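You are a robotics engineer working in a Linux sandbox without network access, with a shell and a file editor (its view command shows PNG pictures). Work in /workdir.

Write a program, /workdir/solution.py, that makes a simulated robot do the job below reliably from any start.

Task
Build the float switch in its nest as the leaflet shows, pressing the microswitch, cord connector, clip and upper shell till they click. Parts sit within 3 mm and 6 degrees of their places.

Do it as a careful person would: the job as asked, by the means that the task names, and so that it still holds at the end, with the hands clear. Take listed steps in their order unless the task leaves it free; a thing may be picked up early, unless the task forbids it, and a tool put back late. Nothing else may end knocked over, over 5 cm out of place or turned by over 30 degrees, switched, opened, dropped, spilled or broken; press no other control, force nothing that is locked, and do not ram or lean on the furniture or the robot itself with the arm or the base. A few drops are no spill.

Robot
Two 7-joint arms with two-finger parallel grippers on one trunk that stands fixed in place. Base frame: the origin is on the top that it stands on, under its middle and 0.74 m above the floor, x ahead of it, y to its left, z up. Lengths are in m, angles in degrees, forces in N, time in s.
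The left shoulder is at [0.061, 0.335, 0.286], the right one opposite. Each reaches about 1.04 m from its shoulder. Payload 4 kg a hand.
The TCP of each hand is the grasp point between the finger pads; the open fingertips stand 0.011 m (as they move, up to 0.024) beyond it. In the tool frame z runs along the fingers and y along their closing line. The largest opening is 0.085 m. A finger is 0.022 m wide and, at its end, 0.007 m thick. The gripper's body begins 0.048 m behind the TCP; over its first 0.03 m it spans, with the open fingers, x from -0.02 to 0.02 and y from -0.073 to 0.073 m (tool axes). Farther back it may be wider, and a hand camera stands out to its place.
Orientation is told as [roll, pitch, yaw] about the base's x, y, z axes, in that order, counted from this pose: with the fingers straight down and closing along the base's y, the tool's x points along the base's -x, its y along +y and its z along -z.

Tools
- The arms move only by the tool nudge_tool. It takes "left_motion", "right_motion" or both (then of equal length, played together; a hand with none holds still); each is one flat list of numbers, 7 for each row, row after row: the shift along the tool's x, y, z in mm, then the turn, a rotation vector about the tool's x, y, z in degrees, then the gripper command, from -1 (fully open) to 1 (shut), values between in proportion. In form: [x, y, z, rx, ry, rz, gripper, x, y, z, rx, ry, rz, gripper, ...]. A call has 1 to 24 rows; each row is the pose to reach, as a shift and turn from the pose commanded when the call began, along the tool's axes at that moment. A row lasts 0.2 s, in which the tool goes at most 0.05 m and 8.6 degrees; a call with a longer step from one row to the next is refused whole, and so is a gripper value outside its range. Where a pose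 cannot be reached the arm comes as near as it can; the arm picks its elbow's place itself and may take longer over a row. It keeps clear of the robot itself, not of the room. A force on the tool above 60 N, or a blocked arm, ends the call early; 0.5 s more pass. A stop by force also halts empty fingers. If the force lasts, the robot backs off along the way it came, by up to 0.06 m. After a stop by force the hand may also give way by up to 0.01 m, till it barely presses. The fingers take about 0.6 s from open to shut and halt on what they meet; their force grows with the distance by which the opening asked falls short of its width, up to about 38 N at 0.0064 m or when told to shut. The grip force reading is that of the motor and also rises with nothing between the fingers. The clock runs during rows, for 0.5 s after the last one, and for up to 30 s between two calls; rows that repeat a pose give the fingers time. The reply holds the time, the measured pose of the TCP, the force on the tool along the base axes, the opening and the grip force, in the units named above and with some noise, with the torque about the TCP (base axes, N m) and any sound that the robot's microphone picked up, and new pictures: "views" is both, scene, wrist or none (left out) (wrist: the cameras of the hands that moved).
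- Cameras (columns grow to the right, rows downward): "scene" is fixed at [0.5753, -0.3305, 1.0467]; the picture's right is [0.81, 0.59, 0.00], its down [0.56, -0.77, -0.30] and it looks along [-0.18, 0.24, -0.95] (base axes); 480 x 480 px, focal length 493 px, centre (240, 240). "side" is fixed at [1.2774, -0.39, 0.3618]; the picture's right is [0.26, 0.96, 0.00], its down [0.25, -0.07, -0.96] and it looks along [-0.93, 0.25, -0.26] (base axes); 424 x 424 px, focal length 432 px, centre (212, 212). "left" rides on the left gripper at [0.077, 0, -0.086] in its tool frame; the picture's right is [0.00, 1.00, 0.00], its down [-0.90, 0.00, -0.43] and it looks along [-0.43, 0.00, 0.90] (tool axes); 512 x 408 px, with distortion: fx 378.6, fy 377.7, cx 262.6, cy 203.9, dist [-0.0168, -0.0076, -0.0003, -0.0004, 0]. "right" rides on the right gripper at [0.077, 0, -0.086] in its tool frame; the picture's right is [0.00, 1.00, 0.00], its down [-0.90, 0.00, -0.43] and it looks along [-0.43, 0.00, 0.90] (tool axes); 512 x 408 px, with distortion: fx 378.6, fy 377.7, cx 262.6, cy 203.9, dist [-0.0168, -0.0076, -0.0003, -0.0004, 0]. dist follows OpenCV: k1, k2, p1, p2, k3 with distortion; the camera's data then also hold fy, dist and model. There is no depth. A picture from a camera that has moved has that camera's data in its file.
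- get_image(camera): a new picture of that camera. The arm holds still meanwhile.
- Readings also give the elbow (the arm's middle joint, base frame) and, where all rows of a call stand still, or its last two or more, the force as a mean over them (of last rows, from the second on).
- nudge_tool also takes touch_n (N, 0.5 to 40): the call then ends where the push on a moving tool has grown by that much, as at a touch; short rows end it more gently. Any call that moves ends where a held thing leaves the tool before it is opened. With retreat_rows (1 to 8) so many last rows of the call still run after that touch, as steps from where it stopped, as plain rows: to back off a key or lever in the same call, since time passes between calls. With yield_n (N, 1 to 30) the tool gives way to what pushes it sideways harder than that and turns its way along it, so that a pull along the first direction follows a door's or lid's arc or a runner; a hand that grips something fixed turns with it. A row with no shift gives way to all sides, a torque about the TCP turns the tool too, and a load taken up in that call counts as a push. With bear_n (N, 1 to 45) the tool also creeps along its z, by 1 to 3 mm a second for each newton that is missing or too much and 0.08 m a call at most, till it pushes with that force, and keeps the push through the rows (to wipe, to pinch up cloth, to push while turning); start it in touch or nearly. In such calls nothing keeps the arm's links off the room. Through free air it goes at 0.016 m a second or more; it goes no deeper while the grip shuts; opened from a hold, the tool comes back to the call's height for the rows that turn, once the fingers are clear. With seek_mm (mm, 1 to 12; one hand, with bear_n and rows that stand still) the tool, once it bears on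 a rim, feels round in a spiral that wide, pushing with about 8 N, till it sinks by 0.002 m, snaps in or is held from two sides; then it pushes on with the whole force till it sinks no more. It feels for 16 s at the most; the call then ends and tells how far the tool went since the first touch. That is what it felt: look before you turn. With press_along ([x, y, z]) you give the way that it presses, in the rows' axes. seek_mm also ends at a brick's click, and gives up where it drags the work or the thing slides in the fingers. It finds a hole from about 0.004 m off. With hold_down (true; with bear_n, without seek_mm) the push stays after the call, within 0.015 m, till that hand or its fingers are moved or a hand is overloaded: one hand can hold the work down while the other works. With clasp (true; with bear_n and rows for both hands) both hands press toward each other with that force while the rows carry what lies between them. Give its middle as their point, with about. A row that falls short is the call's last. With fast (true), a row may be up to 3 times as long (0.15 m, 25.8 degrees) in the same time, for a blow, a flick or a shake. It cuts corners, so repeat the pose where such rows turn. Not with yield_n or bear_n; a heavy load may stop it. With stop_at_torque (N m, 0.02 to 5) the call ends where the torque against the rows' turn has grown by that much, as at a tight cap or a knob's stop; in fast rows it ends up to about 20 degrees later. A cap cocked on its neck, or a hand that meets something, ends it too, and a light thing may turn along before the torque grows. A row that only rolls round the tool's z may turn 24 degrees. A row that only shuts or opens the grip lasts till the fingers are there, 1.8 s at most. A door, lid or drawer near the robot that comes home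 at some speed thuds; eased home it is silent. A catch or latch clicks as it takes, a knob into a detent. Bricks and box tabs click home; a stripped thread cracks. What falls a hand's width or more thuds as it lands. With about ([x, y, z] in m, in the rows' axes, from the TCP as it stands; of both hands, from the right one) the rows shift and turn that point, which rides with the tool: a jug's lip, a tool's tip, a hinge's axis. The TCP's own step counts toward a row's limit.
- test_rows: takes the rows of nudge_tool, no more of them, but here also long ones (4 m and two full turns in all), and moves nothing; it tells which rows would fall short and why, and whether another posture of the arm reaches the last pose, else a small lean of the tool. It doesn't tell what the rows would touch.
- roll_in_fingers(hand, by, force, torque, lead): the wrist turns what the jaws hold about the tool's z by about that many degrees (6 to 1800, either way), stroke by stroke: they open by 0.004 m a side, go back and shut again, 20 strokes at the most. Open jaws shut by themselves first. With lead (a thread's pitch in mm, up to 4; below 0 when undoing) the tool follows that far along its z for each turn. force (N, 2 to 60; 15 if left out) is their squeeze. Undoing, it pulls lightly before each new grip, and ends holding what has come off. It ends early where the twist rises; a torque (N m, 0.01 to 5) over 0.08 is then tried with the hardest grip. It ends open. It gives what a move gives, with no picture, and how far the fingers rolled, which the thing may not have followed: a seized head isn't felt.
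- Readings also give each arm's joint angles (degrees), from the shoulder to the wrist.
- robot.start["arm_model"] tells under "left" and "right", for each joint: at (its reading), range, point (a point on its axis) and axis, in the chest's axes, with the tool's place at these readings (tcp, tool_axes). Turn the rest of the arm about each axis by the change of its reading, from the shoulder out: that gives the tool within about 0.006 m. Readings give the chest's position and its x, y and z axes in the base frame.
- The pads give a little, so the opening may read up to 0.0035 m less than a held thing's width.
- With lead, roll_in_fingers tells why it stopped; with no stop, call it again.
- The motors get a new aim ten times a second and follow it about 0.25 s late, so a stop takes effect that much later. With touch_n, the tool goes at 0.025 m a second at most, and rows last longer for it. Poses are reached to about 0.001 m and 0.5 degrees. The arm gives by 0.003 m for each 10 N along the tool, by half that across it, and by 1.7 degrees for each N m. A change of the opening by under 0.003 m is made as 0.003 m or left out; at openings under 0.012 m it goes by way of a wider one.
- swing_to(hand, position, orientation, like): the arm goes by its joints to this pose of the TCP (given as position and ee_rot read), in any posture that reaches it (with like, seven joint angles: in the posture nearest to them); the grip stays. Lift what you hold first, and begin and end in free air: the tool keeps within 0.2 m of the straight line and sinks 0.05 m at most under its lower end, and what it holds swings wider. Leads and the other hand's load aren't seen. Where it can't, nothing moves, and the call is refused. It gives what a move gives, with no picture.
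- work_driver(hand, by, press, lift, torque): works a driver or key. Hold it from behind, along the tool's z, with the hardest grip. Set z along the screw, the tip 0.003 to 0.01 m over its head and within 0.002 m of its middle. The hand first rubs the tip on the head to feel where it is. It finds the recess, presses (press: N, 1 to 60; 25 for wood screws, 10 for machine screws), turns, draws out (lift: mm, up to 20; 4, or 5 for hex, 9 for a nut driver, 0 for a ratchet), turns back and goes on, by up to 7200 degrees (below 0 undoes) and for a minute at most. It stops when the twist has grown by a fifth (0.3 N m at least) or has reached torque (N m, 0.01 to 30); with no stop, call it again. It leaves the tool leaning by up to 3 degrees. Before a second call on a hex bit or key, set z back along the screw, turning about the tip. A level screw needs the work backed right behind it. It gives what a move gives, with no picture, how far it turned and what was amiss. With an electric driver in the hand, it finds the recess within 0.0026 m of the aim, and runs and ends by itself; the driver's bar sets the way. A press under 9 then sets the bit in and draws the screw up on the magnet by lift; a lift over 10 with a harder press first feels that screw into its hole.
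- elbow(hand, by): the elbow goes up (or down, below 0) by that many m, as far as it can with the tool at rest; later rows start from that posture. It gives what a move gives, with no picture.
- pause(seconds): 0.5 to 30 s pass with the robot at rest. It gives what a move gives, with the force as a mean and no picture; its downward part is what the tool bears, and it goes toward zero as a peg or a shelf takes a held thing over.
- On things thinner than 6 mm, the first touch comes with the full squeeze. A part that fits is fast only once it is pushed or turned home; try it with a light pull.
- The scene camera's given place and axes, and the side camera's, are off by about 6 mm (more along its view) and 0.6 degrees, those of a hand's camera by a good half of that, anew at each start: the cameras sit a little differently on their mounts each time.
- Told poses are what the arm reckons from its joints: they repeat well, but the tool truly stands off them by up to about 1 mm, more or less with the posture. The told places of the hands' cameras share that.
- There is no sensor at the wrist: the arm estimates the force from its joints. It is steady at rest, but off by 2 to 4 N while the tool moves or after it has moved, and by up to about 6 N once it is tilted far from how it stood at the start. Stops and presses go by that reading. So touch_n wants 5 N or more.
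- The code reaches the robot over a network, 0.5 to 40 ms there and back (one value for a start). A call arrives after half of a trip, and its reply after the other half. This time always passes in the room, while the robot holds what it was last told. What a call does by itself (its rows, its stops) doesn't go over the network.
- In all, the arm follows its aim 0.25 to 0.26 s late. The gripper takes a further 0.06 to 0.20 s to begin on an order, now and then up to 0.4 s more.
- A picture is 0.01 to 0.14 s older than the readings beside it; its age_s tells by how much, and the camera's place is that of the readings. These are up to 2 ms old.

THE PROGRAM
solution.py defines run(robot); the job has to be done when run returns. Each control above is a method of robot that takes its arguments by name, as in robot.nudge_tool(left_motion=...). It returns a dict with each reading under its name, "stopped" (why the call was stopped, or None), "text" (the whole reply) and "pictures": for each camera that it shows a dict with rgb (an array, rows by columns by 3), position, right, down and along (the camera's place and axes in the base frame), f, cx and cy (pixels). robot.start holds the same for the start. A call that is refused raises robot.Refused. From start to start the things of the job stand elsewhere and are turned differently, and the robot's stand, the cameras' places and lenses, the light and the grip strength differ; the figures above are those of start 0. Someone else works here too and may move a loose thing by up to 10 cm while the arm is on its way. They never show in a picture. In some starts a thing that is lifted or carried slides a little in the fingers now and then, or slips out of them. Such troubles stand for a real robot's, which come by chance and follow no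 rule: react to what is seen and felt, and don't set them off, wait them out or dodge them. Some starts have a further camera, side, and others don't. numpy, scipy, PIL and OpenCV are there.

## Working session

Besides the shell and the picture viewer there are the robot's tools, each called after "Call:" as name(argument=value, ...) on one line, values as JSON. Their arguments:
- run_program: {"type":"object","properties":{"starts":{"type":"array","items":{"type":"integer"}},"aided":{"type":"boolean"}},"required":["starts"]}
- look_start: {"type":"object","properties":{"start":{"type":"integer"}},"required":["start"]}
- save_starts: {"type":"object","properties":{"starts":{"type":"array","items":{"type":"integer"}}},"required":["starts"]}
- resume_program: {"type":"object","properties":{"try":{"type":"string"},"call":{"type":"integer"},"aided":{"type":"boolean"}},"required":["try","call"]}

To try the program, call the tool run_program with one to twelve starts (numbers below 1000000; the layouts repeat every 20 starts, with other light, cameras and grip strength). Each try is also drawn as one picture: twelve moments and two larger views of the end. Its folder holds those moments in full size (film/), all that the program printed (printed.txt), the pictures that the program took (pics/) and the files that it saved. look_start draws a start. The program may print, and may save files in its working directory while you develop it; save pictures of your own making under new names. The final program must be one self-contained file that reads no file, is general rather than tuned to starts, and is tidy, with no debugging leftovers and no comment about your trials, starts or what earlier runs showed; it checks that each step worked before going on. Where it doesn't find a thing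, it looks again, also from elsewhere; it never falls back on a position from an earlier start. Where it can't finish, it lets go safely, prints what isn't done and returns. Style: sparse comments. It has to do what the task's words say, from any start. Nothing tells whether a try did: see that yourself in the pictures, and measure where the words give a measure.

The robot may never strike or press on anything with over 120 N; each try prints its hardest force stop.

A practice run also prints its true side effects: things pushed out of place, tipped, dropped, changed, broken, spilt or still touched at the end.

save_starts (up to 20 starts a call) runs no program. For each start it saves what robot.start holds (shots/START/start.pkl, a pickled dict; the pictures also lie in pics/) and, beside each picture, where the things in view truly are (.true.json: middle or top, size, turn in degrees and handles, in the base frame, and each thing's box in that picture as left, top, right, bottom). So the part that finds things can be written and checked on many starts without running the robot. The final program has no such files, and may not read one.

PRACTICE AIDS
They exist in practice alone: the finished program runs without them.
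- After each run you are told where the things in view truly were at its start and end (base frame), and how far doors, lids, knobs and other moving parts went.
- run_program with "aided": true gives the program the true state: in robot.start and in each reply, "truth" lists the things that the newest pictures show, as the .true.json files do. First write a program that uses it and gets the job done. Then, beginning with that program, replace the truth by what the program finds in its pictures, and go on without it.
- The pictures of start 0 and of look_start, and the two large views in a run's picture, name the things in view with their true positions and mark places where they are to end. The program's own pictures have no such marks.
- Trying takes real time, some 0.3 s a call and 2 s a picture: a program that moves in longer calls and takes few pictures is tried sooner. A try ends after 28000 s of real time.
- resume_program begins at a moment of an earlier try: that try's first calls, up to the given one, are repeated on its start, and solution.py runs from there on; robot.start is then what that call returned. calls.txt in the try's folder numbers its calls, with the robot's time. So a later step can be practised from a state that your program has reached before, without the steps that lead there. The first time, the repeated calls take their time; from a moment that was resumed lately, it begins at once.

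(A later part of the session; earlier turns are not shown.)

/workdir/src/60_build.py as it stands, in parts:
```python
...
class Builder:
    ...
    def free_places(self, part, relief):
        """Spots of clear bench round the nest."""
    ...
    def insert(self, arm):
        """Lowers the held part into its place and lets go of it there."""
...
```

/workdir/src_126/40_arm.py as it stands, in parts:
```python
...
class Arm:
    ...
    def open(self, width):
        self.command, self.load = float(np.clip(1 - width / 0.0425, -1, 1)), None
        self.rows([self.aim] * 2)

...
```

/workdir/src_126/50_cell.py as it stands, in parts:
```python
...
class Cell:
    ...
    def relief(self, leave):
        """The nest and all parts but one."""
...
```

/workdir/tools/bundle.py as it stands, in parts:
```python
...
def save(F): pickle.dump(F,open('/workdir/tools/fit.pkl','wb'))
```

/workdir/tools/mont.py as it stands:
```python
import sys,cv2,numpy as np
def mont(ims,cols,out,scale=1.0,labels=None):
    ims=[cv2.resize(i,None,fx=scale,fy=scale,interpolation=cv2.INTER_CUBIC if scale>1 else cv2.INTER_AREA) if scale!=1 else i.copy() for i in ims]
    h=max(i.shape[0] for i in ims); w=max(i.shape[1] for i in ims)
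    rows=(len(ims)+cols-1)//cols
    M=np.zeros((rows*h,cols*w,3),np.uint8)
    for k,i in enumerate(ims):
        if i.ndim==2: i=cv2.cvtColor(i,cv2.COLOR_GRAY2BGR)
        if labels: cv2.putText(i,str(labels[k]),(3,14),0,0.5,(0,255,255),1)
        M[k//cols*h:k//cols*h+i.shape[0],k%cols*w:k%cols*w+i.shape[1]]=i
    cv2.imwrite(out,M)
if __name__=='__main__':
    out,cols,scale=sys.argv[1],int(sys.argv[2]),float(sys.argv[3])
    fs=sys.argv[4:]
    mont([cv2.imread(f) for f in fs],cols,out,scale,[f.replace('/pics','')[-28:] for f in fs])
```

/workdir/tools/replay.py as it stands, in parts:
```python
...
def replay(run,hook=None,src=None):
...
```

View /workdir/runs/129_start295/film.png

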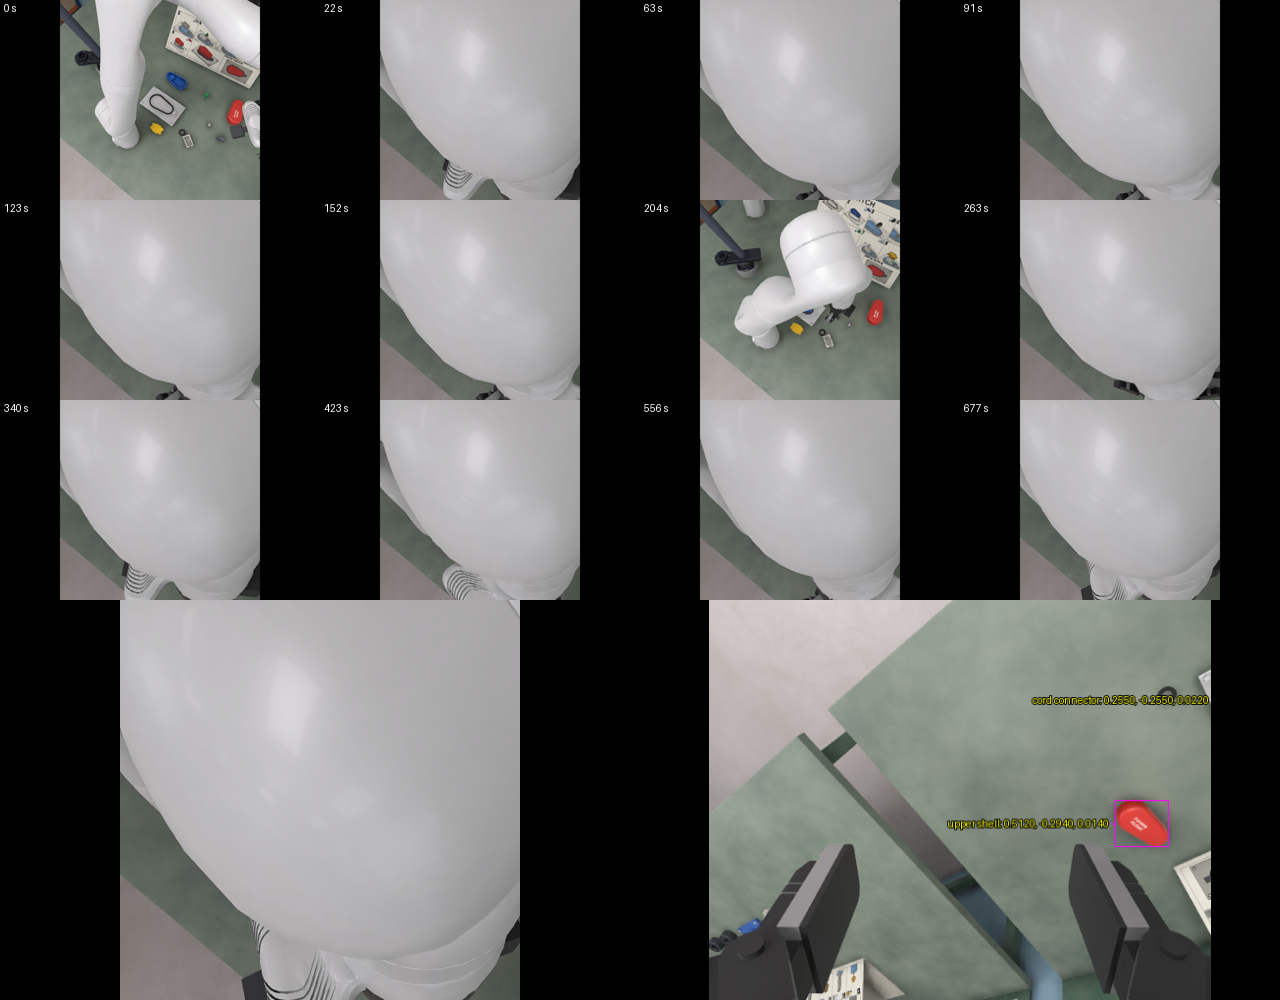

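```bash
cd /workdir; ls tools; cat tools/dbg.py; cat tools/replay.py; tail -30 runs/129_start295/calls.txt
```

```text
ballset.py
base.py
blind.py
build.py
bundle.py
cal_extract.py
calls_m.py
cases.py
cellstub.py
clipstat.py
clipt.py
collect.py
crop.py
dbg.py
dragcov.py
dragrep.py
drift.py
drift2.py
ed.py
endt.py
fingerfit.py
fit.pkl
fit2.pkl
hastruth.py
hov.py
kin.py
land.py
lib.py
mk_sits.py
mkset.py
mont.py
nests.pkl
off.py
pfit.py
recstat.py
recstat2.py
refit.py
rep.py
replay.py
shapes.py
show.py
stat_built.py
t_247.py
t_aim.py
t_back.py
t_c33.py
t_cage.py
t_cal.py
t_cal2.py
t_chart.py
t_clipview.py
t_dir.py
t_empty.py
t_err.py
t_err2.py
t_flip.py
t_home.py
t_hover.py
t_leaf.py
t_leaf2.py
t_leaf3.py
t_low.py
t_mast.py
t_mc.py
t_mc2.py
t_mc3.py
t_off.py
t_off2.py
t_offs.py
t_orth.py
t_reg.py
t_rest.py
t_scene.py
t_sits.py
t_slid.py
t_slid2.py
t_slid3.py
t_slid4.py
t_slid5.py
t_spots.py
t_strk.py
t_strk2.py
t_survey.py
t_up1.py
t_up2.py
t_up3.py
t_up4.py
t_upcases.py
t_upd.py
t_upper.py
tl.py
tline.py
up.py
updlib.py
upstat.py
upstat2.py
upstat3.py
winstat.py
x1.py
x_drag.py
x_drop.py
x_flip.py
x_fresh.py
x_ghost.py
x_kick.py
x_kick2.py
x_mid.py
x_peek.py
x_press.py
x_probe.py
x_prov.py
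x_rep.py
x_roll.py
x_side.py
x_slip.py
x_two.py
x_window.py
x_window2.py


import pickle, time as _time
np.set_printoptions(precision=4, suppress=True, linewidth=170)
def note(*a):
    line = ' '.join(str(round(float(x), 3) if isinstance(x, (float, np.floating)) else x) for x in a)
    with open('notes.txt', 'a') as f: f.write(line + '\n')
    if line.startswith(('TROUBLE no click', 'END')): print(line[:110], flush=True)
def pose_text(T):
    return '(%.1f %.1f %.1f | %.1f %.1f %.1f)' % (*T[:3, 3] * 1000, *Rotation.from_matrix(T[:3, :3]).as_euler('xyz', degrees=True))
_TRUTH = {}
VERBOSE = False
def truth_text(cell, p):
    t = _TRUTH.get(p.name.replace('clip', 'cage clip'))
    if not t: return ''
    c = apply(inv(cell.nest @ SEAT), t['centre']) * 1000
    return 'TRUE c(%.1f %.1f %.1f) yaw %.0f tilt %s z %s' % (*c, wrap(t['yaw'] - heading(cell.nest)), t['tilt'], t['foot_top_z'])
def truth_world(p):
    t = _TRUTH.get(p.name.replace('clip', 'cage clip'))
    return '' if not t else 'TRUE c(%.1f %.1f %.1f) yaw %s tilt %s z %s' % (*np.multiply(t['centre'], 1000), t['yaw'], t['tilt'], t['foot_top_z'])
_KEYS = ('hardest press', 'stops so far', 'time', 'left_', 'right_', 'left joints', 'right joints', 'chest', 'picture', 'truth')
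def trace(cell, name, a):
    extra = [l for l in cell.last['text'].split('\n') if l and not l.startswith(_KEYS)]
    if extra: note('   [%s t=%.1f]' % (name, cell.last['time']), ' / '.join(extra)[:400])
_run = run
_CASES = []
_astray = Cell.recognise_astray
def _spy_astray(cell, view, part):
    case = dict(part=part.name, first=len(cell.robot.log) - 1, nest=cell.nest, leaflet=cell.leaflet, side=view.arm.side,
                parts={p.name: (p.pose, p.spot) for p in cell.parts}, built=[p.name for p in cell.built], mount=view.arm.mount)
    t0 = _time.process_time()
    T = _astray(cell, view, part)
    case.update(second=len(cell.robot.log) - 1, found=T, truth=_TRUTH.get(part.name.replace('clip', 'cage clip')))
    note('astray took', _time.process_time() - t0, 'views', case['first'], case['second'])
    _CASES.append(case)
    return T
Cell.recognise_astray = _spy_astray
REPLAY = None
class _Spy:
    def __init__(s, robot):
        s.r = robot; s.start = robot.start; s.Refused = robot.Refused; s.log = []; s.old = []
        if REPLAY:
            import glob
            s.start, old = pickle.load(open(glob.glob('/workdir/runs/' + REPLAY[0])[0] + '/log.pkl', 'rb'))
            s.old = old[:REPLAY[1]]
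    def __getattr__(s, k):
        def f(**a):
            if len(s.log) < len(s.old):
                k0, a0, o = s.old[len(s.log)]
                if k0 != k: raise SystemExit('replay diverged at %d: %s / %s' % (len(s.log), k0, k))
                if len(s.log) == len(s.old) - 1: note('>>>>> LIVE')
            else:
                o = getattr(s.r, k)(**a)
            for t in o.get('truth', []) or []: _TRUTH[t['name']] = t
            s.log.append((k, a, o))
            return o
        return f
def run(robot):
    spy = _Spy(robot); t0 = _time.time()
    try:
        _run(spy)
    finally:
        note('END sim time', max([o.get('time', 0) for _, _, o in spy.log] + [0]), 'calls', len(spy.log), 'real', round(_time.time() - t0))
        pickle.dump(_CASES, open('cases.pkl', 'wb'))
        pickle.dump((dict(spy.start), spy.log), open('log.pkl', 'wb'))
# replays a run's log through the run's own solution.py, offline; hook(ns) may patch it
import sys,pickle,glob,os,time
class Diverged(Exception): pass
def replay(run,hook=None,src=None):
    d=glob.glob('/workdir/runs/%s*'%run)[0]
    start,log=pickle.load(open(d+'/log.pkl','rb'))
    ns={}; code=src or open(d+'/solution.py').read()
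    exec(compile(code,'sol','exec'),ns)
    ns['note']=lambda *a:None; ns['trace']=lambda *a:None
    ns.setdefault('pose_text',lambda T:''); ns.setdefault('truth_text',lambda *a:''); ns.setdefault('truth_world',lambda *a:''); ns['VERBOSE']=False
    class R:
        class Refused(Exception): pass
        def __init__(s): s.start=start; s.log=[]
        def __getattr__(s,k):
            def f(**a):
                if len(s.log)>=len(log) or log[len(s.log)][0]!=k: raise Diverged(len(s.log))
                s.log.append(log[len(s.log)]); return s.log[-1][2]
            return f
    if hook: hook(ns)
    r=R()
    try: ns['Builder'](r).run()
    except Diverged as e: print('diverged at',e,'of',len(log))
    return ns
306 611.0 s nudge_tool
307 612.2 s nudge_tool
308 612.2 s get_image
309 613.9 s nudge_tool
310 615.4 s nudge_tool
311 618.8 s nudge_tool
312 620.1 s nudge_tool
313 621.2 s nudge_tool
314 622.4 s nudge_tool
315 624.1 s nudge_tool
316 625.2 s nudge_tool
317 626.8 s nudge_tool
318 630.2 s swing_to
319 634.3 s swing_to
320 634.3 s get_image
321 642.5 s swing_to
322 643.9 s nudge_tool
323 643.9 s get_image
324 646.7 s nudge_tool
325 646.7 s get_image
326 650.4 s nudge_tool
327 652.2 s nudge_tool
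328 652.3 s get_image
329 653.9 s nudge_tool
330 660.3 s nudge_tool
331 665.7 s nudge_tool
332 670.3 s nudge_tool
333 671.8 s nudge_tool
334 673.2 s nudge_tool
335 677.3 s swing_to
```

```bash
cd /workdir; python3 tools/build.py; rm -rf __pycache__; cat src/35_chart.py
```

```text
2094 lines
class Chart:
    """A picture laid flat on the bench, as brightness, redness and blueness relative to the bench's own."""
    CELL = 0.002

    def __init__(self, view, spheres, faces=()):
        corners = view.ground(oblong(0, view.size[0], 0, view.size[1]))[:, :2]
        self.origin = np.clip(corners.min(0), (-0.25, -0.9), (1.0, 0.6))
        far = np.clip(corners.max(0), self.origin + 0.05, (1.1, 0.7))
        x, y = np.meshgrid(*(np.arange(a, b, self.CELL) for a, b in zip(self.origin, far)))
        pts = np.dstack([x, y, np.full(x.shape, 0.009)])
        uv = view.project(pts.reshape(-1, 3)).reshape(*x.shape, 2)
        self.known = view.inside(uv, 2) & (view.sample(view.covered(spheres, faces), uv) == 0)
        coarse = self.CELL * view.f[0] / max(view.pose[2, 3], 0.05)
        rgb = cv2.GaussianBlur(view.rgb, (0, 0), 0.45 * coarse) if coarse > 1.5 else view.rgb
        colour = log_colour(view.sample(rgb, uv))
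        bench = bench_colour(colour[self.known])
        plain = self.known & (np.linalg.norm((colour - bench) * [0.08, 1, 1], axis=2) < 0.05)
        self.colour = colour - bench - self.mean(colour - bench, plain, 0.018, 0.02)
        self.odd = np.clip(np.linalg.norm(self.colour * [0.25, 1, 1], axis=2) / 0.05 - 1, 0, 1)
        self.pts, self.bench = pts, bench

    def mean(self, image, where, size, floor=1e-3):
        w = where.astype(np.float32)
        total, weight = (cv2.GaussianBlur(m, (0, 0), size / self.CELL) for m in (image * w[..., None], w))
        return total / (weight + floor)[..., None]

    def band(self, image, inner, outer):
        """The mean of an image over a ring round each cell, and how much of that ring is in sight."""
        n = int(outer / self.CELL) + 1
        r = np.hypot(*np.mgrid[-n:n + 1, -n:n + 1]) * self.CELL
        kernel = ((r >= inner) & (r <= outer)).astype(np.float32)
        w = self.known.astype(np.float32)[..., None]
        sums = cv2.filter2D(np.dstack([np.atleast_3d(image) * w, w]), -1, kernel / kernel.sum(),
                            borderType=cv2.BORDER_CONSTANT)
        return sums[..., :-1] / (sums[..., -1:] + 1e-3), sums[..., -1]

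    def mismatch(self, part, spot):
        """How far the colour at a spot is from a part's."""
        near = self.known & (np.linalg.norm(self.pts[..., :2] - spot[:2], axis=2) < part.core)
        return float(part.mismatch(self.colour[near].mean(0))) if near.any() else math.inf

    def spots(self, part):
        """Places that look like a part, as (misfit, position), the likeliest first."""
        core, seen = self.band(self.colour, 0, part.core)
        around, seen_around = self.band(self.odd, part.radius + 0.004, part.radius + 0.01)
        misfit = part.mismatch(core) + (4 * around[..., 0]) ** 2 + 6 * (1 - seen) + 2 * (1 - seen_around)
        misfit = cv2.GaussianBlur(np.where(seen > 0.3, misfit, 50).astype(np.float32), (0, 0), 0.6)
        lowest = (misfit == ndimage.minimum_filter(misfit, int(2 * part.radius / self.CELL) + 7)) & (misfit < 16)
        found = []
        for row, column in zip(*np.nonzero(lowest)):
            n = int(part.radius / self.CELL)
            near = np.s_[max(row - n, 0):row + n + 1, max(column - n, 0):column + n + 1]
            w = np.exp((misfit[row, column] - misfit[near]) / 3)
            found.append((float(misfit[row, column]), np.tensordot(w, self.pts[near]) / w.sum() * [1, 1, 0]))
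        return sorted(found, key=lambda spot: spot[0])

    def pattern(self, image, patches, yaws, allowed=lambda pts, yaw: True):
        """Where weighted polygons (mm) best match an image: a pose and a score."""
        image = cv2.blur((image * self.known).astype(np.float32), (2, 2))[::2, ::2]
        pts, cell = self.pts[::2, ::2], 2 * self.CELL / MM
        n = int(max(np.linalg.norm(p, axis=1).max() for p, _ in patches) / cell) + 1
        best = (np.eye(4), -1.0)
        for yaw in yaws:
            kernel = np.zeros((4 * (2 * n + 1),) * 2, np.float32)
            for polygon, weight in patches:
                corners = 4 * (polygon @ turn(z=yaw)[:2, :2].T / cell + n) + 1.5
                cv2.fillPoly(kernel, [np.round(corners).astype(np.int32)], weight)
            kernel = cv2.resize(kernel, (2 * n + 1,) * 2, interpolation=cv2.INTER_AREA)
            score = cv2.filter2D(image, -1, kernel / np.abs(kernel).sum(), borderType=cv2.BORDER_CONSTANT)
            score = score * allowed(pts, yaw)
            if score.max() > best[1]:
                x, y, _ = pts.reshape(-1, 3)[score.argmax()]
                best = (shift(x, y) @ turn(z=yaw), float(score.max()))
        return best

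    def nest(self):
        bright = np.clip(self.colour[..., 0] / 0.12 - 1.2, -1, 1)
        patches = [(oblong(-92, 102, -62, 62), -1), (oblong(-80, 90, -50, 50), 1), (egg(SHELL, 7), -2), (egg(SHELL), 0)]
        T, _ = self.pattern(bright, patches, range(0, 360, 8))
        return self.pattern(bright, patches, heading(T) + np.r_[-6:7:2, 174:187:2])

    def leaflet(self, nest):
        """The middle of the leaflet's foot, with +y toward its back. Paper is bright and has dark marks on it."""
        blank = cv2.morphologyEx(self.colour, cv2.MORPH_CLOSE, np.ones((5, 5)))
        marks = self.mean(np.clip((blank - self.colour) / 0.1 - 0.5, 0, 1), self.known & (blank[..., 0] > 0.25), 0.025)
        paper = np.clip(np.minimum(self.colour / 0.12 - 0.2, marks / 0.025)[..., 0], 0, 2)
        patches = [(oblong(-230, 230, -25, 15), -1), (oblong(-210, 210, 0, 15), 1.7)]

        def faces_nest(pts, yaw):
            across, depth = np.moveaxis((pts - nest[:3, 3]) @ turn(z=yaw)[:3, :2], 2, 0)
            return (0.06 < depth) & (depth < 0.45) & (np.abs(across) < 0.35)

        T, _ = self.pattern(paper, patches, range(0, 360, 4), faces_nest)
        return self.pattern(paper, patches, heading(T) + np.arange(-3, 4), faces_nest)
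```

Call:
run_program(starts=[295,294])

```text
start 295: the program ran to its end; ended at 556 s after 309 calls; force stops 0; side effects: none; picture: runs/130_start295/film.png
truly, at the start (base frame, m): lower shell middle [0.294, -0.111, 0.009], turned 132.0 degrees; ball cage middle [0.295, -0.383, 0.008], turned -80.0 degrees; striker middle [0.412, -0.199, 0.01], turned 49.0 degrees; steel ball middle [0.392, -0.329, 0.01], turned 20.0 degrees; microswitch middle [0.125, -0.1, 0.005], turned -22.0 degrees; cord connector middle [0.424, -0.392, 0.008], turned -27.0 degrees; cage clip middle [0.18, -0.315, 0.008], turned 138.0 degrees; upper shell middle [0.512, -0.293, 0.014], turned 62.0 degrees; leaflet middle [0.497, 0.011, 0.133], turned -39.0 degrees
truly, at the end (base frame, m): lower shell middle [0.214, -0.214, 0.017], turned -45.0 degrees; ball cage middle [0.202, -0.201, 0.02], turned -45.0 degrees; striker middle [0.217, -0.216, 0.025], turned -45.0 degrees; steel ball middle [0.2, -0.199, 0.025], turned -130.0 degrees; microswitch middle [0.23, -0.23, 0.023], turned -45.0 degrees; cord connector middle [0.255, -0.255, 0.022], turned -45.0 degrees; cage clip middle [0.202, -0.201, 0.032], turned 135.0 degrees; upper shell middle [0.512, -0.294, 0.014], turned 62.0 degrees
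Trouble: no room for the upper shell
Trouble: no room for the upper shell
Trouble: no room for the upper shell
Trouble: no room for the upper shell
Trouble: no room for the upper shell
Trouble: no room for the upper shell
Trouble: no room for the upper shell
Trouble: no room for the upper shell
Trouble: no room for the upper shell
Trouble: no room for the upper shell
Trouble: no room for the upper shell
Trouble: no room for the upper shell
Trouble: no room for the upper shell
Trouble: no room for the upper shell
Trouble: no room for the upper shell
Trouble: no room for the upper shell
Trouble: no room for the upper shell
Not done: upper shell
END sim time 556.2 calls 309 real 457

start 294: the program ran to its end; ended at 751 s after 423 calls; force stops 0; side effects: none; picture: runs/130_start294/film.png
truly, at the start (base frame, m): lower shell middle [0.333, -0.12, 0.009], turned 136.0 degrees; ball cage middle [0.175, -0.073, 0.008], turned -61.0 degrees; striker middle [0.651, 0.001, 0.01], turned 92.0 degrees; steel ball middle [0.726, -0.235, 0.01], turned -139.0 degrees; microswitch middle [0.539, -0.152, 0.005], turned -144.0 degrees; cord connector middle [0.526, -0.218, 0.008], turned 38.0 degrees; cage clip middle [0.375, 0.062, 0.008], turned 57.0 degrees; upper shell middle [0.754, -0.021, 0.014], turned 97.0 degrees; leaflet middle [0.472, 0.294, 0.133], turned -6.0 degrees
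truly, at the end (base frame, m): lower shell middle [0.502, -0.05, 0.017], turned 0.0 degrees; ball cage middle [0.485, -0.05, 0.02], turned 0.0 degrees; striker middle [0.506, -0.05, 0.025], turned 1.0 degrees; steel ball middle [0.483, -0.05, 0.024], turned -136.0 degrees; microswitch middle [0.524, -0.05, 0.023], turned 0.0 degrees; cord connector middle [0.56, -0.05, 0.022], turned 0.0 degrees; cage clip middle [0.485, -0.05, 0.032], turned 0.0 degrees; upper shell middle [0.502, -0.05, 0.032], turned 0.0 degrees
Trouble: the ball cage slipped out of the fingers
Trouble: the ball cage slipped out of the fingers
Trouble: the ball cage is not as it was seen
Trouble: the striker does not sit in its place
The float switch is built.
END sim time 750.7 calls 421 real 654
```

```bash
cd /workdir; head -20 runs/130_start295/notes.txt | cut -c1-170; echo ...; grep -n "=====" runs/130_start295/notes.txt | head -12; awk '/===== upper/{f=1} f' runs/130_start295/notes.txt | head -40 | cut -c1-200; grep -n "grasp\|set down\|TROUB" runs/130_start295/notes.txt | head -30 | cut -c1-150; echo; grep -n "grasp\|set down\|TROUB\|proud" runs/130_start294/notes.txt | tail -22 | cut -c1-150
```

```text
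nest (-113.5 -455.3 0.0 | 0.0 0.0 -46.0) 0.198
mount left [ 0.0665 -3.0102 -2.7371] [-0.2416  0.2245  0.1998] 0.74
mount left [ 0.2804 -2.7934 -2.4186] [-0.1536  0.1279  0.2217] 0.75
mount left [ 0.2444 -3.0188 -2.7495] [-0.2205  0.1452  0.2102] 0.758
mount left [ 0.3652 -2.6396 -2.1371] [-0.0917  0.1028  0.2807] 0.746
nest (215.1 -210.9 0.0 | 0.0 0.0 -46.0) 0.847
leaflet (383.1 -18.9 0.0 | 0.0 0.0 -39.0) 0.721
nest (214.8 -214.2 0.5 | -0.0 0.0 -45.0) 0.709 [0.71, 0.32] left
spot lower shell [ 0.2984 -0.1139  0.    ] [0.1]
spot microswitch None [5.6, 6.7, 8.1]
spot cord connector None [5.8, 7.1, 7.3]
spot ball cage [ 0.2976 -0.3809  0.    ] [0.4, 3.0, 4.7]
spot striker [ 0.4126 -0.202   0.    ] [0.9]
spot steel ball None [3.5, 4.1, 4.1]
spot clip [ 0.1803 -0.3132  0.    ] [1.7]
spot upper shell [ 0.5239 -0.2884  0.    ] [0.7]
mount right [0.9633 3.3659 6.4438] [-0.0627  0.0121  0.1304] 0.57
mount right [0.6963 3.169  6.0189] [-0.0908  0.1345  0.066 ] 0.65
mount right [0.6984 3.0768 5.6399] [-0.0665  0.0892 -0.0954] 0.662
mount right [0.6055 3.1896 6.0535] [-0.0173  0.1482 -0.0819] 0.666
...
22:===== lower shell 39.5 29
39:===== microswitch 85.7 52
65:===== cord connector 147.7 91
74:===== cord connector 185.4 113
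103:===== ball cage 261.1 150
110:===== ball cage 300.9 168
129:===== striker 342.3 193
146:===== steel ball 374.0 215
154:===== steel ball 408.9 231
176:===== clip 449.9 257
199:===== upper shell 503.6 291
206:===== upper shell 532.8 303
===== upper shell 503.6 291
recognise upper shell 0.837 (511.7 -293.4 0.3 | -0.0 0.0 62.6) colour 0.103
grasp (0, 0) False right width 0.057 lie 0.0
track (510.6 -293.8 0.0 | 0.0 0.0 62.4) 0.964
track (511.0 -293.7 0.3 | 0.0 0.0 62.5) 0.888
gripped (510.6 -293.6 0.3 | -0.1 0.1 62.8) 0.774 width 0.057 in hand (0.1 0.1 -0.1 | -0.0 0.0 0.1)
TROUBLE Trouble('no room for the upper shell') 532.8 303
===== upper shell 532.8 303
TROUBLE Trouble('no room for the upper shell') 532.8 303
===== upper shell 532.8 303
TROUBLE Trouble('no room for the upper shell') 532.8 303
===== upper shell 532.8 303
TROUBLE Trouble('no room for the upper shell') 532.8 303
===== upper shell 532.8 303
TROUBLE Trouble('no room for the upper shell') 532.8 303
===== upper shell 532.8 303
TROUBLE Trouble('no room for the upper shell') 532.8 303
===== upper shell 532.8 303
TROUBLE Trouble('no room for the upper shell') 532.8 303
===== upper shell 532.8 303
TROUBLE Trouble('no room for the upper shell') 532.8 303
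===== upper shell 532.8 303
TROUBLE Trouble('no room for the upper shell') 532.8 303
===== upper shell 532.8 303
TROUBLE Trouble('no room for the upper shell') 532.8 303
===== upper shell 532.8 303
TROUBLE Trouble('no room for the upper shell') 532.8 303
===== upper shell 532.8 303
TROUBLE Trouble('no room for the upper shell') 532.8 303
===== upper shell 532.8 303
TROUBLE Trouble('no room for the upper shell') 532.8 303
===== upper shell 532.8 303
TROUBLE Trouble('no room for the upper shell') 532.8 303
===== upper shell 532.8 303
TROUBLE Trouble('no room for the upper shell') 532.8 303
===== upper shell 532.8 303
TROUBLE Trouble('no room for the upper shell') 532.8 303
TROUBLE Trouble('no room for the upper shell') 532.8 303
   [nudge_tool t=549.1] stopped in row 20 (right hand): the force on the tool changed by as much as was asked; the commanded pose now lies on the row's line, as far along as the tool got
END sim time 556.2 calls 309 real 457
24:grasp (0, 0) True left width 0.052 lie None
41:grasp (0, 0) True left width 0.028 lie None
68:grasp (0, 0) False right width 0.016 lie 0.0
72:set down at (334.5 -298.4 0.0 | 0.0 0.0 -44.9)
80:grasp (0, 0) True left width 0.016 lie None
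105:grasp (-8, 0) False left width 0.027 lie 0.0
109:set down at (383.1 -106.9 0.0 | 0.0 0.0 -44.8)
114:grasp (0, 0) True left width 0.027 lie None
131:grasp (0, 0) True left width 0.018 lie None
149:grasp (0, 0) False right width 0.019 lie 0.0
153:set down at (335.1 -274.9 -0.0 | 0.0 0.0 -44.9)
161:grasp (0, 0) True left width 0.019 lie None
178:grasp (0, 0) True left width 0.033 lie None
201:grasp (0, 0) False right width 0.057 lie 0.0
205:TROUBLE Trouble('no room for the upper shell') 532.8 303
207:TROUBLE Trouble('no room for the upper shell') 532.8 303
209:TROUBLE Trouble('no room for the upper shell') 532.8 303
211:TROUBLE Trouble('no room for the upper shell') 532.8 303
213:TROUBLE Trouble('no room for the upper shell') 532.8 303
215:TROUBLE Trouble('no room for the upper shell') 532.8 303
217:TROUBLE Trouble('no room for the upper shell') 532.8 303
219:TROUBLE Trouble('no room for the upper shell') 532.8 303
221:TROUBLE Trouble('no room for the upper shell') 532.8 303
223:TROUBLE Trouble('no room for the upper shell') 532.8 303
225:TROUBLE Trouble('no room for the upper shell') 532.8 303
227:TROUBLE Trouble('no room for the upper shell') 532.8 303
229:TROUBLE Trouble('no room for the upper shell') 532.8 303
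231:TROUBLE Trouble('no room for the upper shell') 532.8 303
233:TROUBLE Trouble('no room for the upper shell') 532.8 303
235:TROUBLE Trouble('no room for the upper shell') 532.8 303

127:set down at (234.9 -158.2 16.0 | -180.0 -0.0 179.9)
132:grasp (42, 0) False right width 0.046 lie 90.001
136:set down at (266.9 -158.2 13.5 | 90.0 -0.0 -90.1)
141:grasp (42, 0) False left width 0.046 lie 0.0
145:set down at (282.9 -182.2 0.0 | -0.0 0.0 89.9)
150:grasp (0, 0) True left width 0.027 lie None
162:down (-0.0 -0.3 -0.0 | -0.0 -0.1 0.1) [-2.  -0.2  5.6] proud 0.021
167:grasp (0, 0) True left width 0.018 lie None
180:down (0.8 -0.3 1.8 | 0.1 -0.1 -0.1) [-1.8  0.8  8.7] proud 1.859
185:TROUBLE Trouble('the striker does not sit in its place') 484.1 263
194:grasp (0, 0) False left width 0.018 lie 0.0
198:set down at (498.7 57.8 -0.2 | 0.0 0.0 -0.1)
206:grasp (0, 0) True left width 0.018 lie None
218:down (0.5 0.4 -0.3 | 0.0 -0.1 0.1) [-0.5 -0.4  4.7] proud -0.246
223:grasp (0, 0) True right width 0.019 lie None
235:down (0.1 -0.1 7.5 | 0.1 0.0 0.1) [ 0.4 -0.3  4.8] proud 7.552
240:grasp (0, 0) True right width 0.033 lie None
252:down (0.1 0.3 2.0 | -0.1 0.2 0.1) [ 1.5 -1.5  4.8] proud 2.073
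265:grasp (-8, -6) False right width 0.057 lie 0.0
269:set down at (691.3 -158.2 0.0 | 0.0 0.0 -0.1)
274:grasp (0, 0) True right width 0.057 lie None
286:down (0.1 0.4 2.3 | -0.0 -0.0 -0.2) [-0.5 -2.3 10. ] proud 2.286
```

```bash
cd /workdir; cat > tools/t_room.py <<'E'
import sys,glob,os,pickle
sys.path.insert(0,'/workdir/tools')
from replay import replay
class Stop(BaseException): pass
def hook(ns):
    B=ns['Builder']
    def step(s,part):
        c=s.cell; out=[]
        for k,p in enumerate(c.parts):
            out.append(len(list(s.free_places(p,c.relief(p))))); p.spot=None
        print(run,len(c.charts),out,flush=True); raise Stop
    B.step=step; B.withdraw=lambda s:None
for run in sys.argv[1:]:
    try: replay(run,hook)
    except Stop: pass
    except Exception as e: print(run,repr(e))
E
L=$(ls runs/*/log.pkl | cut -d/ -f2 | awk -F_ '$1>=118' | sort -u -t_ -k2,2); echo $L | wc -w; echo $L | tr ' ' '\n' | OMP_NUM_THREADS=1 timeout 560 xargs -P2 -n8 python3 tools/t_room.py
```

```text
26
123_start164 1 [110, 213, 210, 184, 240, 252, 190, 118]
123_start240 1 [96, 253, 258, 195, 275, 284, 197, 112]
123_start183 1 [117, 223, 225, 186, 255, 266, 190, 123]
122_start241 1 [119, 235, 235, 194, 258, 269, 196, 123]
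124_start193 1 [109, 237, 233, 185, 249, 264, 188, 109]
121_start247 1 [82, 184, 187, 150, 206, 220, 153, 91]
123_start256 1 [95, 191, 195, 170, 223, 247, 169, 95]
124_start202 1 [118, 247, 244, 209, 266, 271, 209, 122]
123_start257 1 [109, 233, 234, 189, 253, 264, 191, 117]
124_start215 1 [40, 115, 114, 86, 137, 151, 88, 38]
123_start258 1 [55, 196, 194, 141, 218, 236, 139, 55]
124_start217 1 [110, 232, 231, 196, 255, 271, 199, 120]
123_start222 1 [125, 244, 242, 207, 270, 277, 205, 127]
123_start259 1 [109, 232, 232, 200, 259, 267, 199, 117]
124_start228 1 [68, 189, 189, 149, 217, 232, 149, 67]
123_start260 1 [98, 241, 242, 196, 263, 279, 196, 108]
123_start261 1 [118, 225, 225, 191, 251, 266, 192, 128]
130_start294 1 [94, 232, 233, 189, 250, 260, 194, 102]
123_start262 1 [136, 240, 240, 212, 257, 270, 210, 132]
130_start295 2 [0, 28, 27, 7, 43, 48, 5, 0]
126_start263 1 [117, 233, 233, 196, 253, 263, 197, 128]
126_start264 1 [114, 219, 215, 188, 250, 258, 197, 119]
126_start265 1 [73, 194, 193, 154, 224, 243, 156, 79]
126_start266 1 [88, 216, 217, 172, 244, 259, 175, 91]
126_start267 1 [91, 185, 184, 155, 208, 220, 160, 93]
126_start268 1 [36, 122, 120, 82, 139, 152, 84, 38]
```

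```bash
cd /workdir; head -40 tools/t_strk.py tools/t_strk2.py tools/t_leaf3.py | cut -c1-200; ls view | grep -i "leaf\|strk\|strik"
```

```text
==> tools/t_strk.py <==
import sys,time
sys.path.insert(0,'tools')
from replay import *
from mont import mont
import numpy as np, cv2
ims=[]
def hook(ns):
    C=ns['Cell']; orig=C.update
    def up(self,view):
        globals().update({k:v for k,v in ns.items() if not k.startswith('__')})
        orig(self,view); s=self.parts[4]
        if s in self.built and len(self.built)<8:
            load=view.arm.load; hand=[load.part.model.faces(view.tool@load.pose)] if load else []
            T,share=best_of(fit([view],s.model,self.home(s)@shift(dx*MM),(1,0.7,0.2,0.1,0.1,1),others=self.covers(s)+hand) for dx in (0,-1.5,-3,1))
            print(len(self.built),'load' if load else 'free',(apply(inv(self.home(s)),T[:3,3])/MM).round(1),round(share,2),len(Edges(view,s.model,T,0,self.covers(s)+hand).uv))
            u,v=view.project([apply(self.home(s),(0,0,0.015))])[0].astype(int)
            im=cv2.copyMakeBorder(view.rgb[...,::-1].astype(np.uint8),60,60,60,60,0)[v:v+120,u:u+120]
            ims.append(im)
    C.update=up
replay(sys.argv[1],hook)
mont(ims,4,'/workdir/view/strk.png',2.5)

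==> tools/t_strk2.py <==
import sys,time,glob,os,io,contextlib
sys.path.insert(0,'tools')
from replay import *
import numpy as np, cv2, multiprocessing as mp
def one(run):
    out=[]
    def hook(ns):
        C=ns['Cell']; orig=C.update
        def up(self,view):
            globals().update({k:v for k,v in ns.items() if not k.startswith('__')})
            orig(self,view); s=self.parts[4]; cage=self.parts[3]
            if s in self.built and len(self.built)<8:
                load=view.arm.load; hand=[load.part.model.faces(view.tool@load.pose)] if load else []
                T,share=best_of(fit([view],s.model,self.home(s)@shift(dx*MM),(1,0.7,0.2,0.1,0.1,1),others=self.covers(s)+hand) for dx in (0,-1.5,-3,1))
                if len(Edges(view,s.model,T,0,self.covers(s)+hand).uv)>12:
                    out.append('%d%s %.1f/%.1f(%.0f)'%(len(self.built),'L' if load else 'f',apply(inv(self.home(s)),T[:3,3])[0]/MM,apply(inv(self.home(cage)),cage.pose[:3,3])[0]/MM,share*10))
        C.update=up
    with contextlib.redirect_stdout(io.StringIO()): replay(run,hook)
    return run+' '+'  '.join(out)
runs=[d.split('/')[-1] for a in sys.argv[1:] for d in sorted(glob.glob('/workdir/runs/%s*'%a))]
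cv2.setNumThreads(1)
with mp.Pool(2) as p:
    for r in p.imap(one,runs): print(r,flush=True)

==> tools/t_leaf3.py <==
__name__='x'
exec(open('/workdir/tools/t_survey.py').read())
LT={}
def show(tag,s,ch):
    L,sc=ch.leaflet(NESTS[s%20]); o=inv(LT[s%20])@L
    return (tag,round(sc,2),*(o[:2,3]/MM).round().astype(int).tolist(),round(heading(o)))
R=[]
for s,cell,v,truth in shots():
    t=truth['leaflet']; LT[s%20]=shift(*t['centre'][:2])@turn(z=t['yaw'])@shift(0,-0.103)
    if s>=1000 or 1: R.append(show(s,s,cell.chart(v)))
R.sort(key=lambda r:r[1]); print(R[:25]); print('bad',[r for r in R if abs(r[2])>30 or abs(r[3])>25 or abs(r[4])>4])
R=[]
for d in sorted(glob.glob('/workdir/runs/0[23]*')):
    if not os.path.exists(d+'/log.pkl'): continue
    s=int(d.split('start')[1]); start,log=pickle.load(open(d+'/log.pkl','rb'))
    r=Rob(); r.start=start; r.log=[]; cell=Cell(r)
    for i,(k,a,o) in enumerate(log[:45 if s==40 else 10]):
        if k=='get_image' and (a['camera']=='scene' or s==40):
            cell.last=next((o for _,_,o in log[i::-1] if 'left_width' in o),start)
            arm=next((x for x in cell.arms if x.side==a['camera']),None)
            R.append(show(d[14:]+a['camera'][0],s,cell.chart(View(o['pictures'][a['camera']],arm))))
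R.sort(key=lambda r:r[1]); print(R[:30]); print('bad',[r for r in R if abs(r[2])>30 or abs(r[3])>25 or abs(r[4])>4])
leaf_check.png
set_striker.pkl
strk.png
strk_all.txt
```

```bash
cd /workdir; for d in runs/1[12][0-9]_* runs/130*; do [ -f $d/notes.txt ] && grep -h "^built striker" $d/notes.txt | tail -1 | awk -v d=$(basename $d) '{gsub(/\(/,"",$3); print $3}'; done | sort -n | tr '\n' ' '; echo; tail -25 view/strk_all.txt | cut -c1-220; cat tools/x_kick2.py | head -40
```

```text
-0.2 0.0 0.0 0.1 0.1 0.1 0.2 0.2 0.2 0.2 0.2 0.3 0.3 0.3 0.3 0.3 0.3 0.3 0.3 0.4 0.4 0.4 0.4 0.4 0.4 0.4 0.5 0.5 0.5 0.5 0.5 0.5 0.5 0.5 0.6 0.6 0.6 0.6 0.7 0.7 0.7 0.7 0.9 1.0 1.1 
038_start75 
038_start77 5f 0.3/-0.4(7)  5L -0.2/-0.2(7)  5L -0.2/-0.2(7)  6f -0.6/-0.3(6)
038_start78 5f -0.7/-0.2(8)  5L -0.9/-0.1(8)  5L -0.8/-0.1(7)  6f -0.8/-0.1(8)  6L -0.9/-0.1(7)  6L -0.4/-0.2(6)  7f -0.3/-0.2(6)
038_start79 5f 0.2/-0.0(7)  5L 0.1/0.1(7)  5L 0.1/0.1(7)  6f -0.2/0.2(6)  6L -0.2/0.2(6)  6L 0.2/0.2(5)  7f -0.8/0.2(5)
039_start80 5f 0.2/0.1(6)  5L 0.5/-0.0(5)  5L 0.3/0.1(7)  6f 0.4/0.1(8)  6L -0.6/0.2(7)  6L 0.5/0.2(5)  7f 0.0/0.2(5)
039_start81 5f -0.5/0.4(8)  5L -0.4/0.4(7)  5L -0.5/0.4(8)  6f -0.6/0.4(8)  6L -0.6/0.4(7)  6L -0.2/0.4(6)  7f -0.8/0.4(6)
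039_start82 5f 0.2/0.0(8)  5L -0.1/0.2(8)  5L -0.2/0.2(7)  6f -0.2/0.2(7)  6L -0.4/0.3(7)  6L 0.0/0.3(5)  6L -0.0/0.5(6)  6L 0.1/0.5(6)  7f 0.2/0.5(5)
039_start83 5f -2.1/-0.5(8)  5L -2.1/-0.5(8)  5L -2.1/-0.4(8)  6f -2.3/-0.4(8)  6L -2.2/-0.3(7)  6L -1.9/-0.4(6)  7f 1.0/-0.4(6)
039_start84 5f 0.3/0.3(7)  5L 0.5/0.3(4)  5L 0.5/0.3(7)  6f 0.6/0.3(8)
039_start85 
039_start86 5f 0.0/0.4(8)  5L 0.1/0.5(7)  5L -0.0/0.4(7)  5L 0.0/0.4(7)  6f 0.0/0.5(7)  6L 0.3/0.5(7)  6L 0.3/0.4(6)  6L 0.1/0.4(6)  6L 0.0/0.4(6)  7f 0.2/0.4(6)
039_start87 5f -0.0/0.1(7)  5L -0.0/0.1(5)  5L 0.2/0.1(8)  6f 0.1/0.2(8)
039_start88 5f 0.6/0.2(6)  5L -0.3/0.4(7)  5L -0.4/0.3(7)  6f -0.6/0.4(7)
039_start89 5f -0.1/0.4(7)  5L 0.6/0.4(6)  5L 0.7/0.4(8)  6f 0.7/0.3(7)  6L -0.3/0.5(7)  6L 0.1/0.4(5)  7f 0.1/0.4(5)
039_start90 5f -0.1/-0.3(7)  5L 0.4/-0.3(5)  5L 0.1/-0.3(7)  6f 0.1/-0.3(8)  6L -1.0/-0.2(7)  6L -0.3/-0.2(5)  7f -0.1/-0.2(7)
039_start91 5f 0.3/0.1(6)  5L 0.3/0.1(5)  5L 0.9/0.2(6)  6f 0.2/0.2(7)
040_start100 5f 0.3/0.3(6)  5L 0.5/0.3(5)  5L 0.8/0.4(7)  6f 0.5/0.3(8)  6L -0.6/0.5(7)  6L -0.1/0.4(5)  7f 0.6/0.4(5)
040_start101 5f -0.4/0.3(8)  5L 0.2/0.4(6)  5L -0.0/0.5(7)  6f 0.1/0.4(8)  6L -0.7/0.4(8)  6L -1.1/0.3(6)  6L -0.0/0.4(7)  6L -0.0/0.4(6)  7f -0.8/0.4(6)
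040_start102 5f 0.1/0.4(8)  5L 0.2/0.3(8)  5L 0.0/0.3(8)  6f 0.1/0.4(8)  6L -0.1/0.3(8)  6L 0.2/0.4(6)  7f 1.2/0.4(5)
040_start105 5f 0.1/0.3(7)  5L 0.1/0.3(7)  5L -0.1/0.3(7)  6f -0.2/0.3(7)  6L 0.0/0.0(7)  6L 0.6/0.0(5)  7f 0.6/0.0(5)
040_start85 5f -0.0/0.5(8)  5L 0.1/0.4(7)  5L 0.0/0.4(7)  5L 0.1/0.4(7)  6f -0.1/0.4(7)  6L -0.1/0.4(7)  6L 0.5/0.4(6)  7f -0.8/0.4(5)
040_start92 5f 0.4/0.2(7)  5L 0.6/0.3(5)  5L 0.9/0.2(7)  6f 0.5/0.1(8)
040_start93 5f 0.1/0.2(7)  5L 0.2/0.2(6)  5L 0.4/0.2(7)  6f 0.2/0.1(8)  6L -0.6/0.3(8)  6L -0.2/0.2(5)  7f -0.2/0.2(5)
040_start94 5f 0.1/0.3(8)  5L 0.8/-0.0(5)  5L 0.9/0.3(5)  6f 0.8/0.3(6)  6L -0.3/0.3(7)  6L 0.1/0.4(6)  7f 0.4/0.4(5)
040_start95 
import numpy as np, os
from numpy.linalg import inv
from scipy.spatial.transform import Rotation
def F(R=np.eye(3),p=(0,0,0)):
    T=np.eye(4); T[:3,:3]=R; T[:3,3]=p; return T
WAYS={'plain':[(0,1.5,0)],
      'hook':[(-1.2,8,5),(-1.2,3.3,5),(0.6,3.3,5),(0.6,2.0,0),(0,1.5,0)]}
exec(open('/workdir/view/ways.txt').read())
def run(robot):
    todo=open('/workdir/view/todo.txt').read().splitlines()
    open('/workdir/view/todo.txt','w').write('\n'.join(todo[1:]))
    mode,dx,dy,yaw,side=todo[0].split(); dx,dy,yaw=float(dx),float(dy),float(yaw)
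    r=robot.start
    tool=F(Rotation.from_euler('xyz',r[side+'_ee_rot'],degrees=True).as_matrix()@np.diag([-1,1,-1]))
    clip=F(Rotation.from_euler('z',yaw,degrees=True).as_matrix(),(0,0,-28.5)); held=inv(tool)@clip
    goal=clip@F(p=(dx,dy,-13.3)); u=clip[:3,0]
    def show(o,tag):
        t={t['name']:t for t in o.get('truth') or []}
        c=np.array(t['lower shell']['centre'])
        print(tag,*['%s %.1f'%(n[-5:],(np.array(t[n]['centre'])-c)@u*1000) for n in ('ball cage','striker','steel ball','cage clip') if n in t],t['cage clip']['centre'][2],o[side+'_contact_force'],o['stopped'] or '',sep=' | ')
    aim=[tool]
    def play(poses,grip=1,pace=1.0):
        steps=[]
        for a,b in zip(aim+poses,poses):
            D=inv(a)@b; v=Rotation.from_matrix(D[:3,:3]).as_rotvec()
            n=max(1,int(np.ceil(np.linalg.norm(D[:3,3])/pace)),int(np.ceil(np.linalg.norm(v)/0.1)))
            steps+=[a@F(Rotation.from_rotvec(v*i/n).as_matrix(),D[:3,3]*i/n) for i in range(1,n+1)]
        steps.append(steps[-1])
        for i in range(0,len(steps),24):
            Ds=[inv(aim[0])@T for T in steps[i:i+24]]
            o=robot.nudge_tool(**{side+'_motion':[float(x) for D in Ds for x in (*D[:3,3],*Rotation.from_matrix(D[:3,:3]).as_rotvec(degrees=True),grip)]},touch_n=7,views='wrist')
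            aim[0]=steps[i:i+24][-1]
            if o['stopped']: break
        return o
    at=lambda x,z,a: goal@F(Rotation.from_euler('y',-a,degrees=True).as_matrix(),(x,0,z))@inv(held)
    w=WAYS[mode]
    show(play([at(w[0][0],13.3,0)]),todo[0])
    show(play([at(*p) for p in w]),'down')
    robot.nudge_tool(**{side+'_motion':[0,0,0,0,0,0,0.05]*2})
    show(play([F(p=(0,0,35))@aim[0]],0.05,20),'open')
```

View /workdir/view/leaf_check.png

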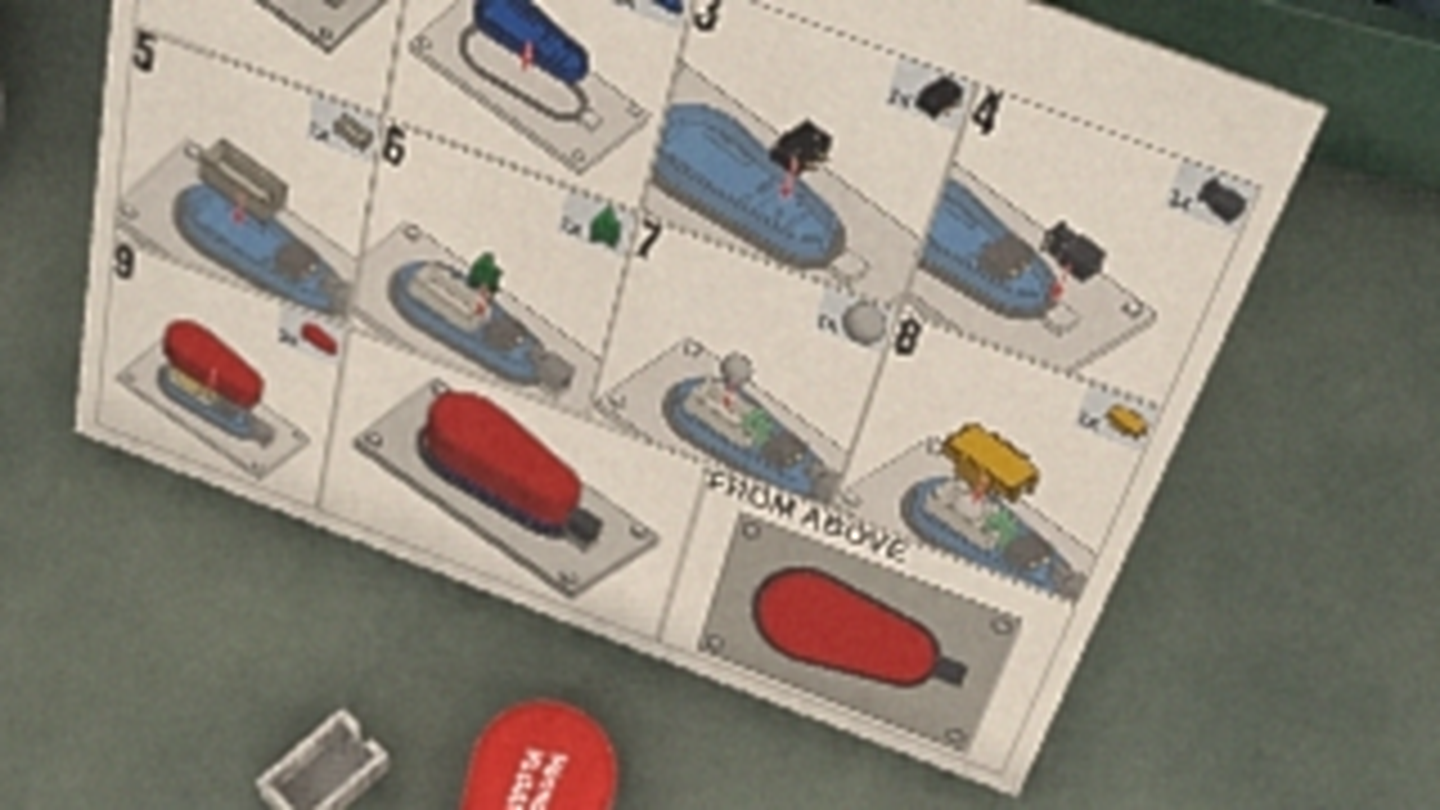

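```bash
cd /workdir; python3 - <<'E'
import glob
from PIL import Image, ImageDraw
f=sorted(glob.glob('/workdir/runs/129_start294/pics/*.png'))[-45:]
W=Image.new('RGB',(9*213,5*170))
for i,p in enumerate(f):
    im=Image.open(p).convert('RGB').resize((213,170)); ImageDraw.Draw(im).text((3,3),p.split('/')[-1],fill=(255,255,0)); W.paste(im,(i%9*213,i//9*170))
W.save('/workdir/view/s294_last.png')
E
```

```text
(no output)
```

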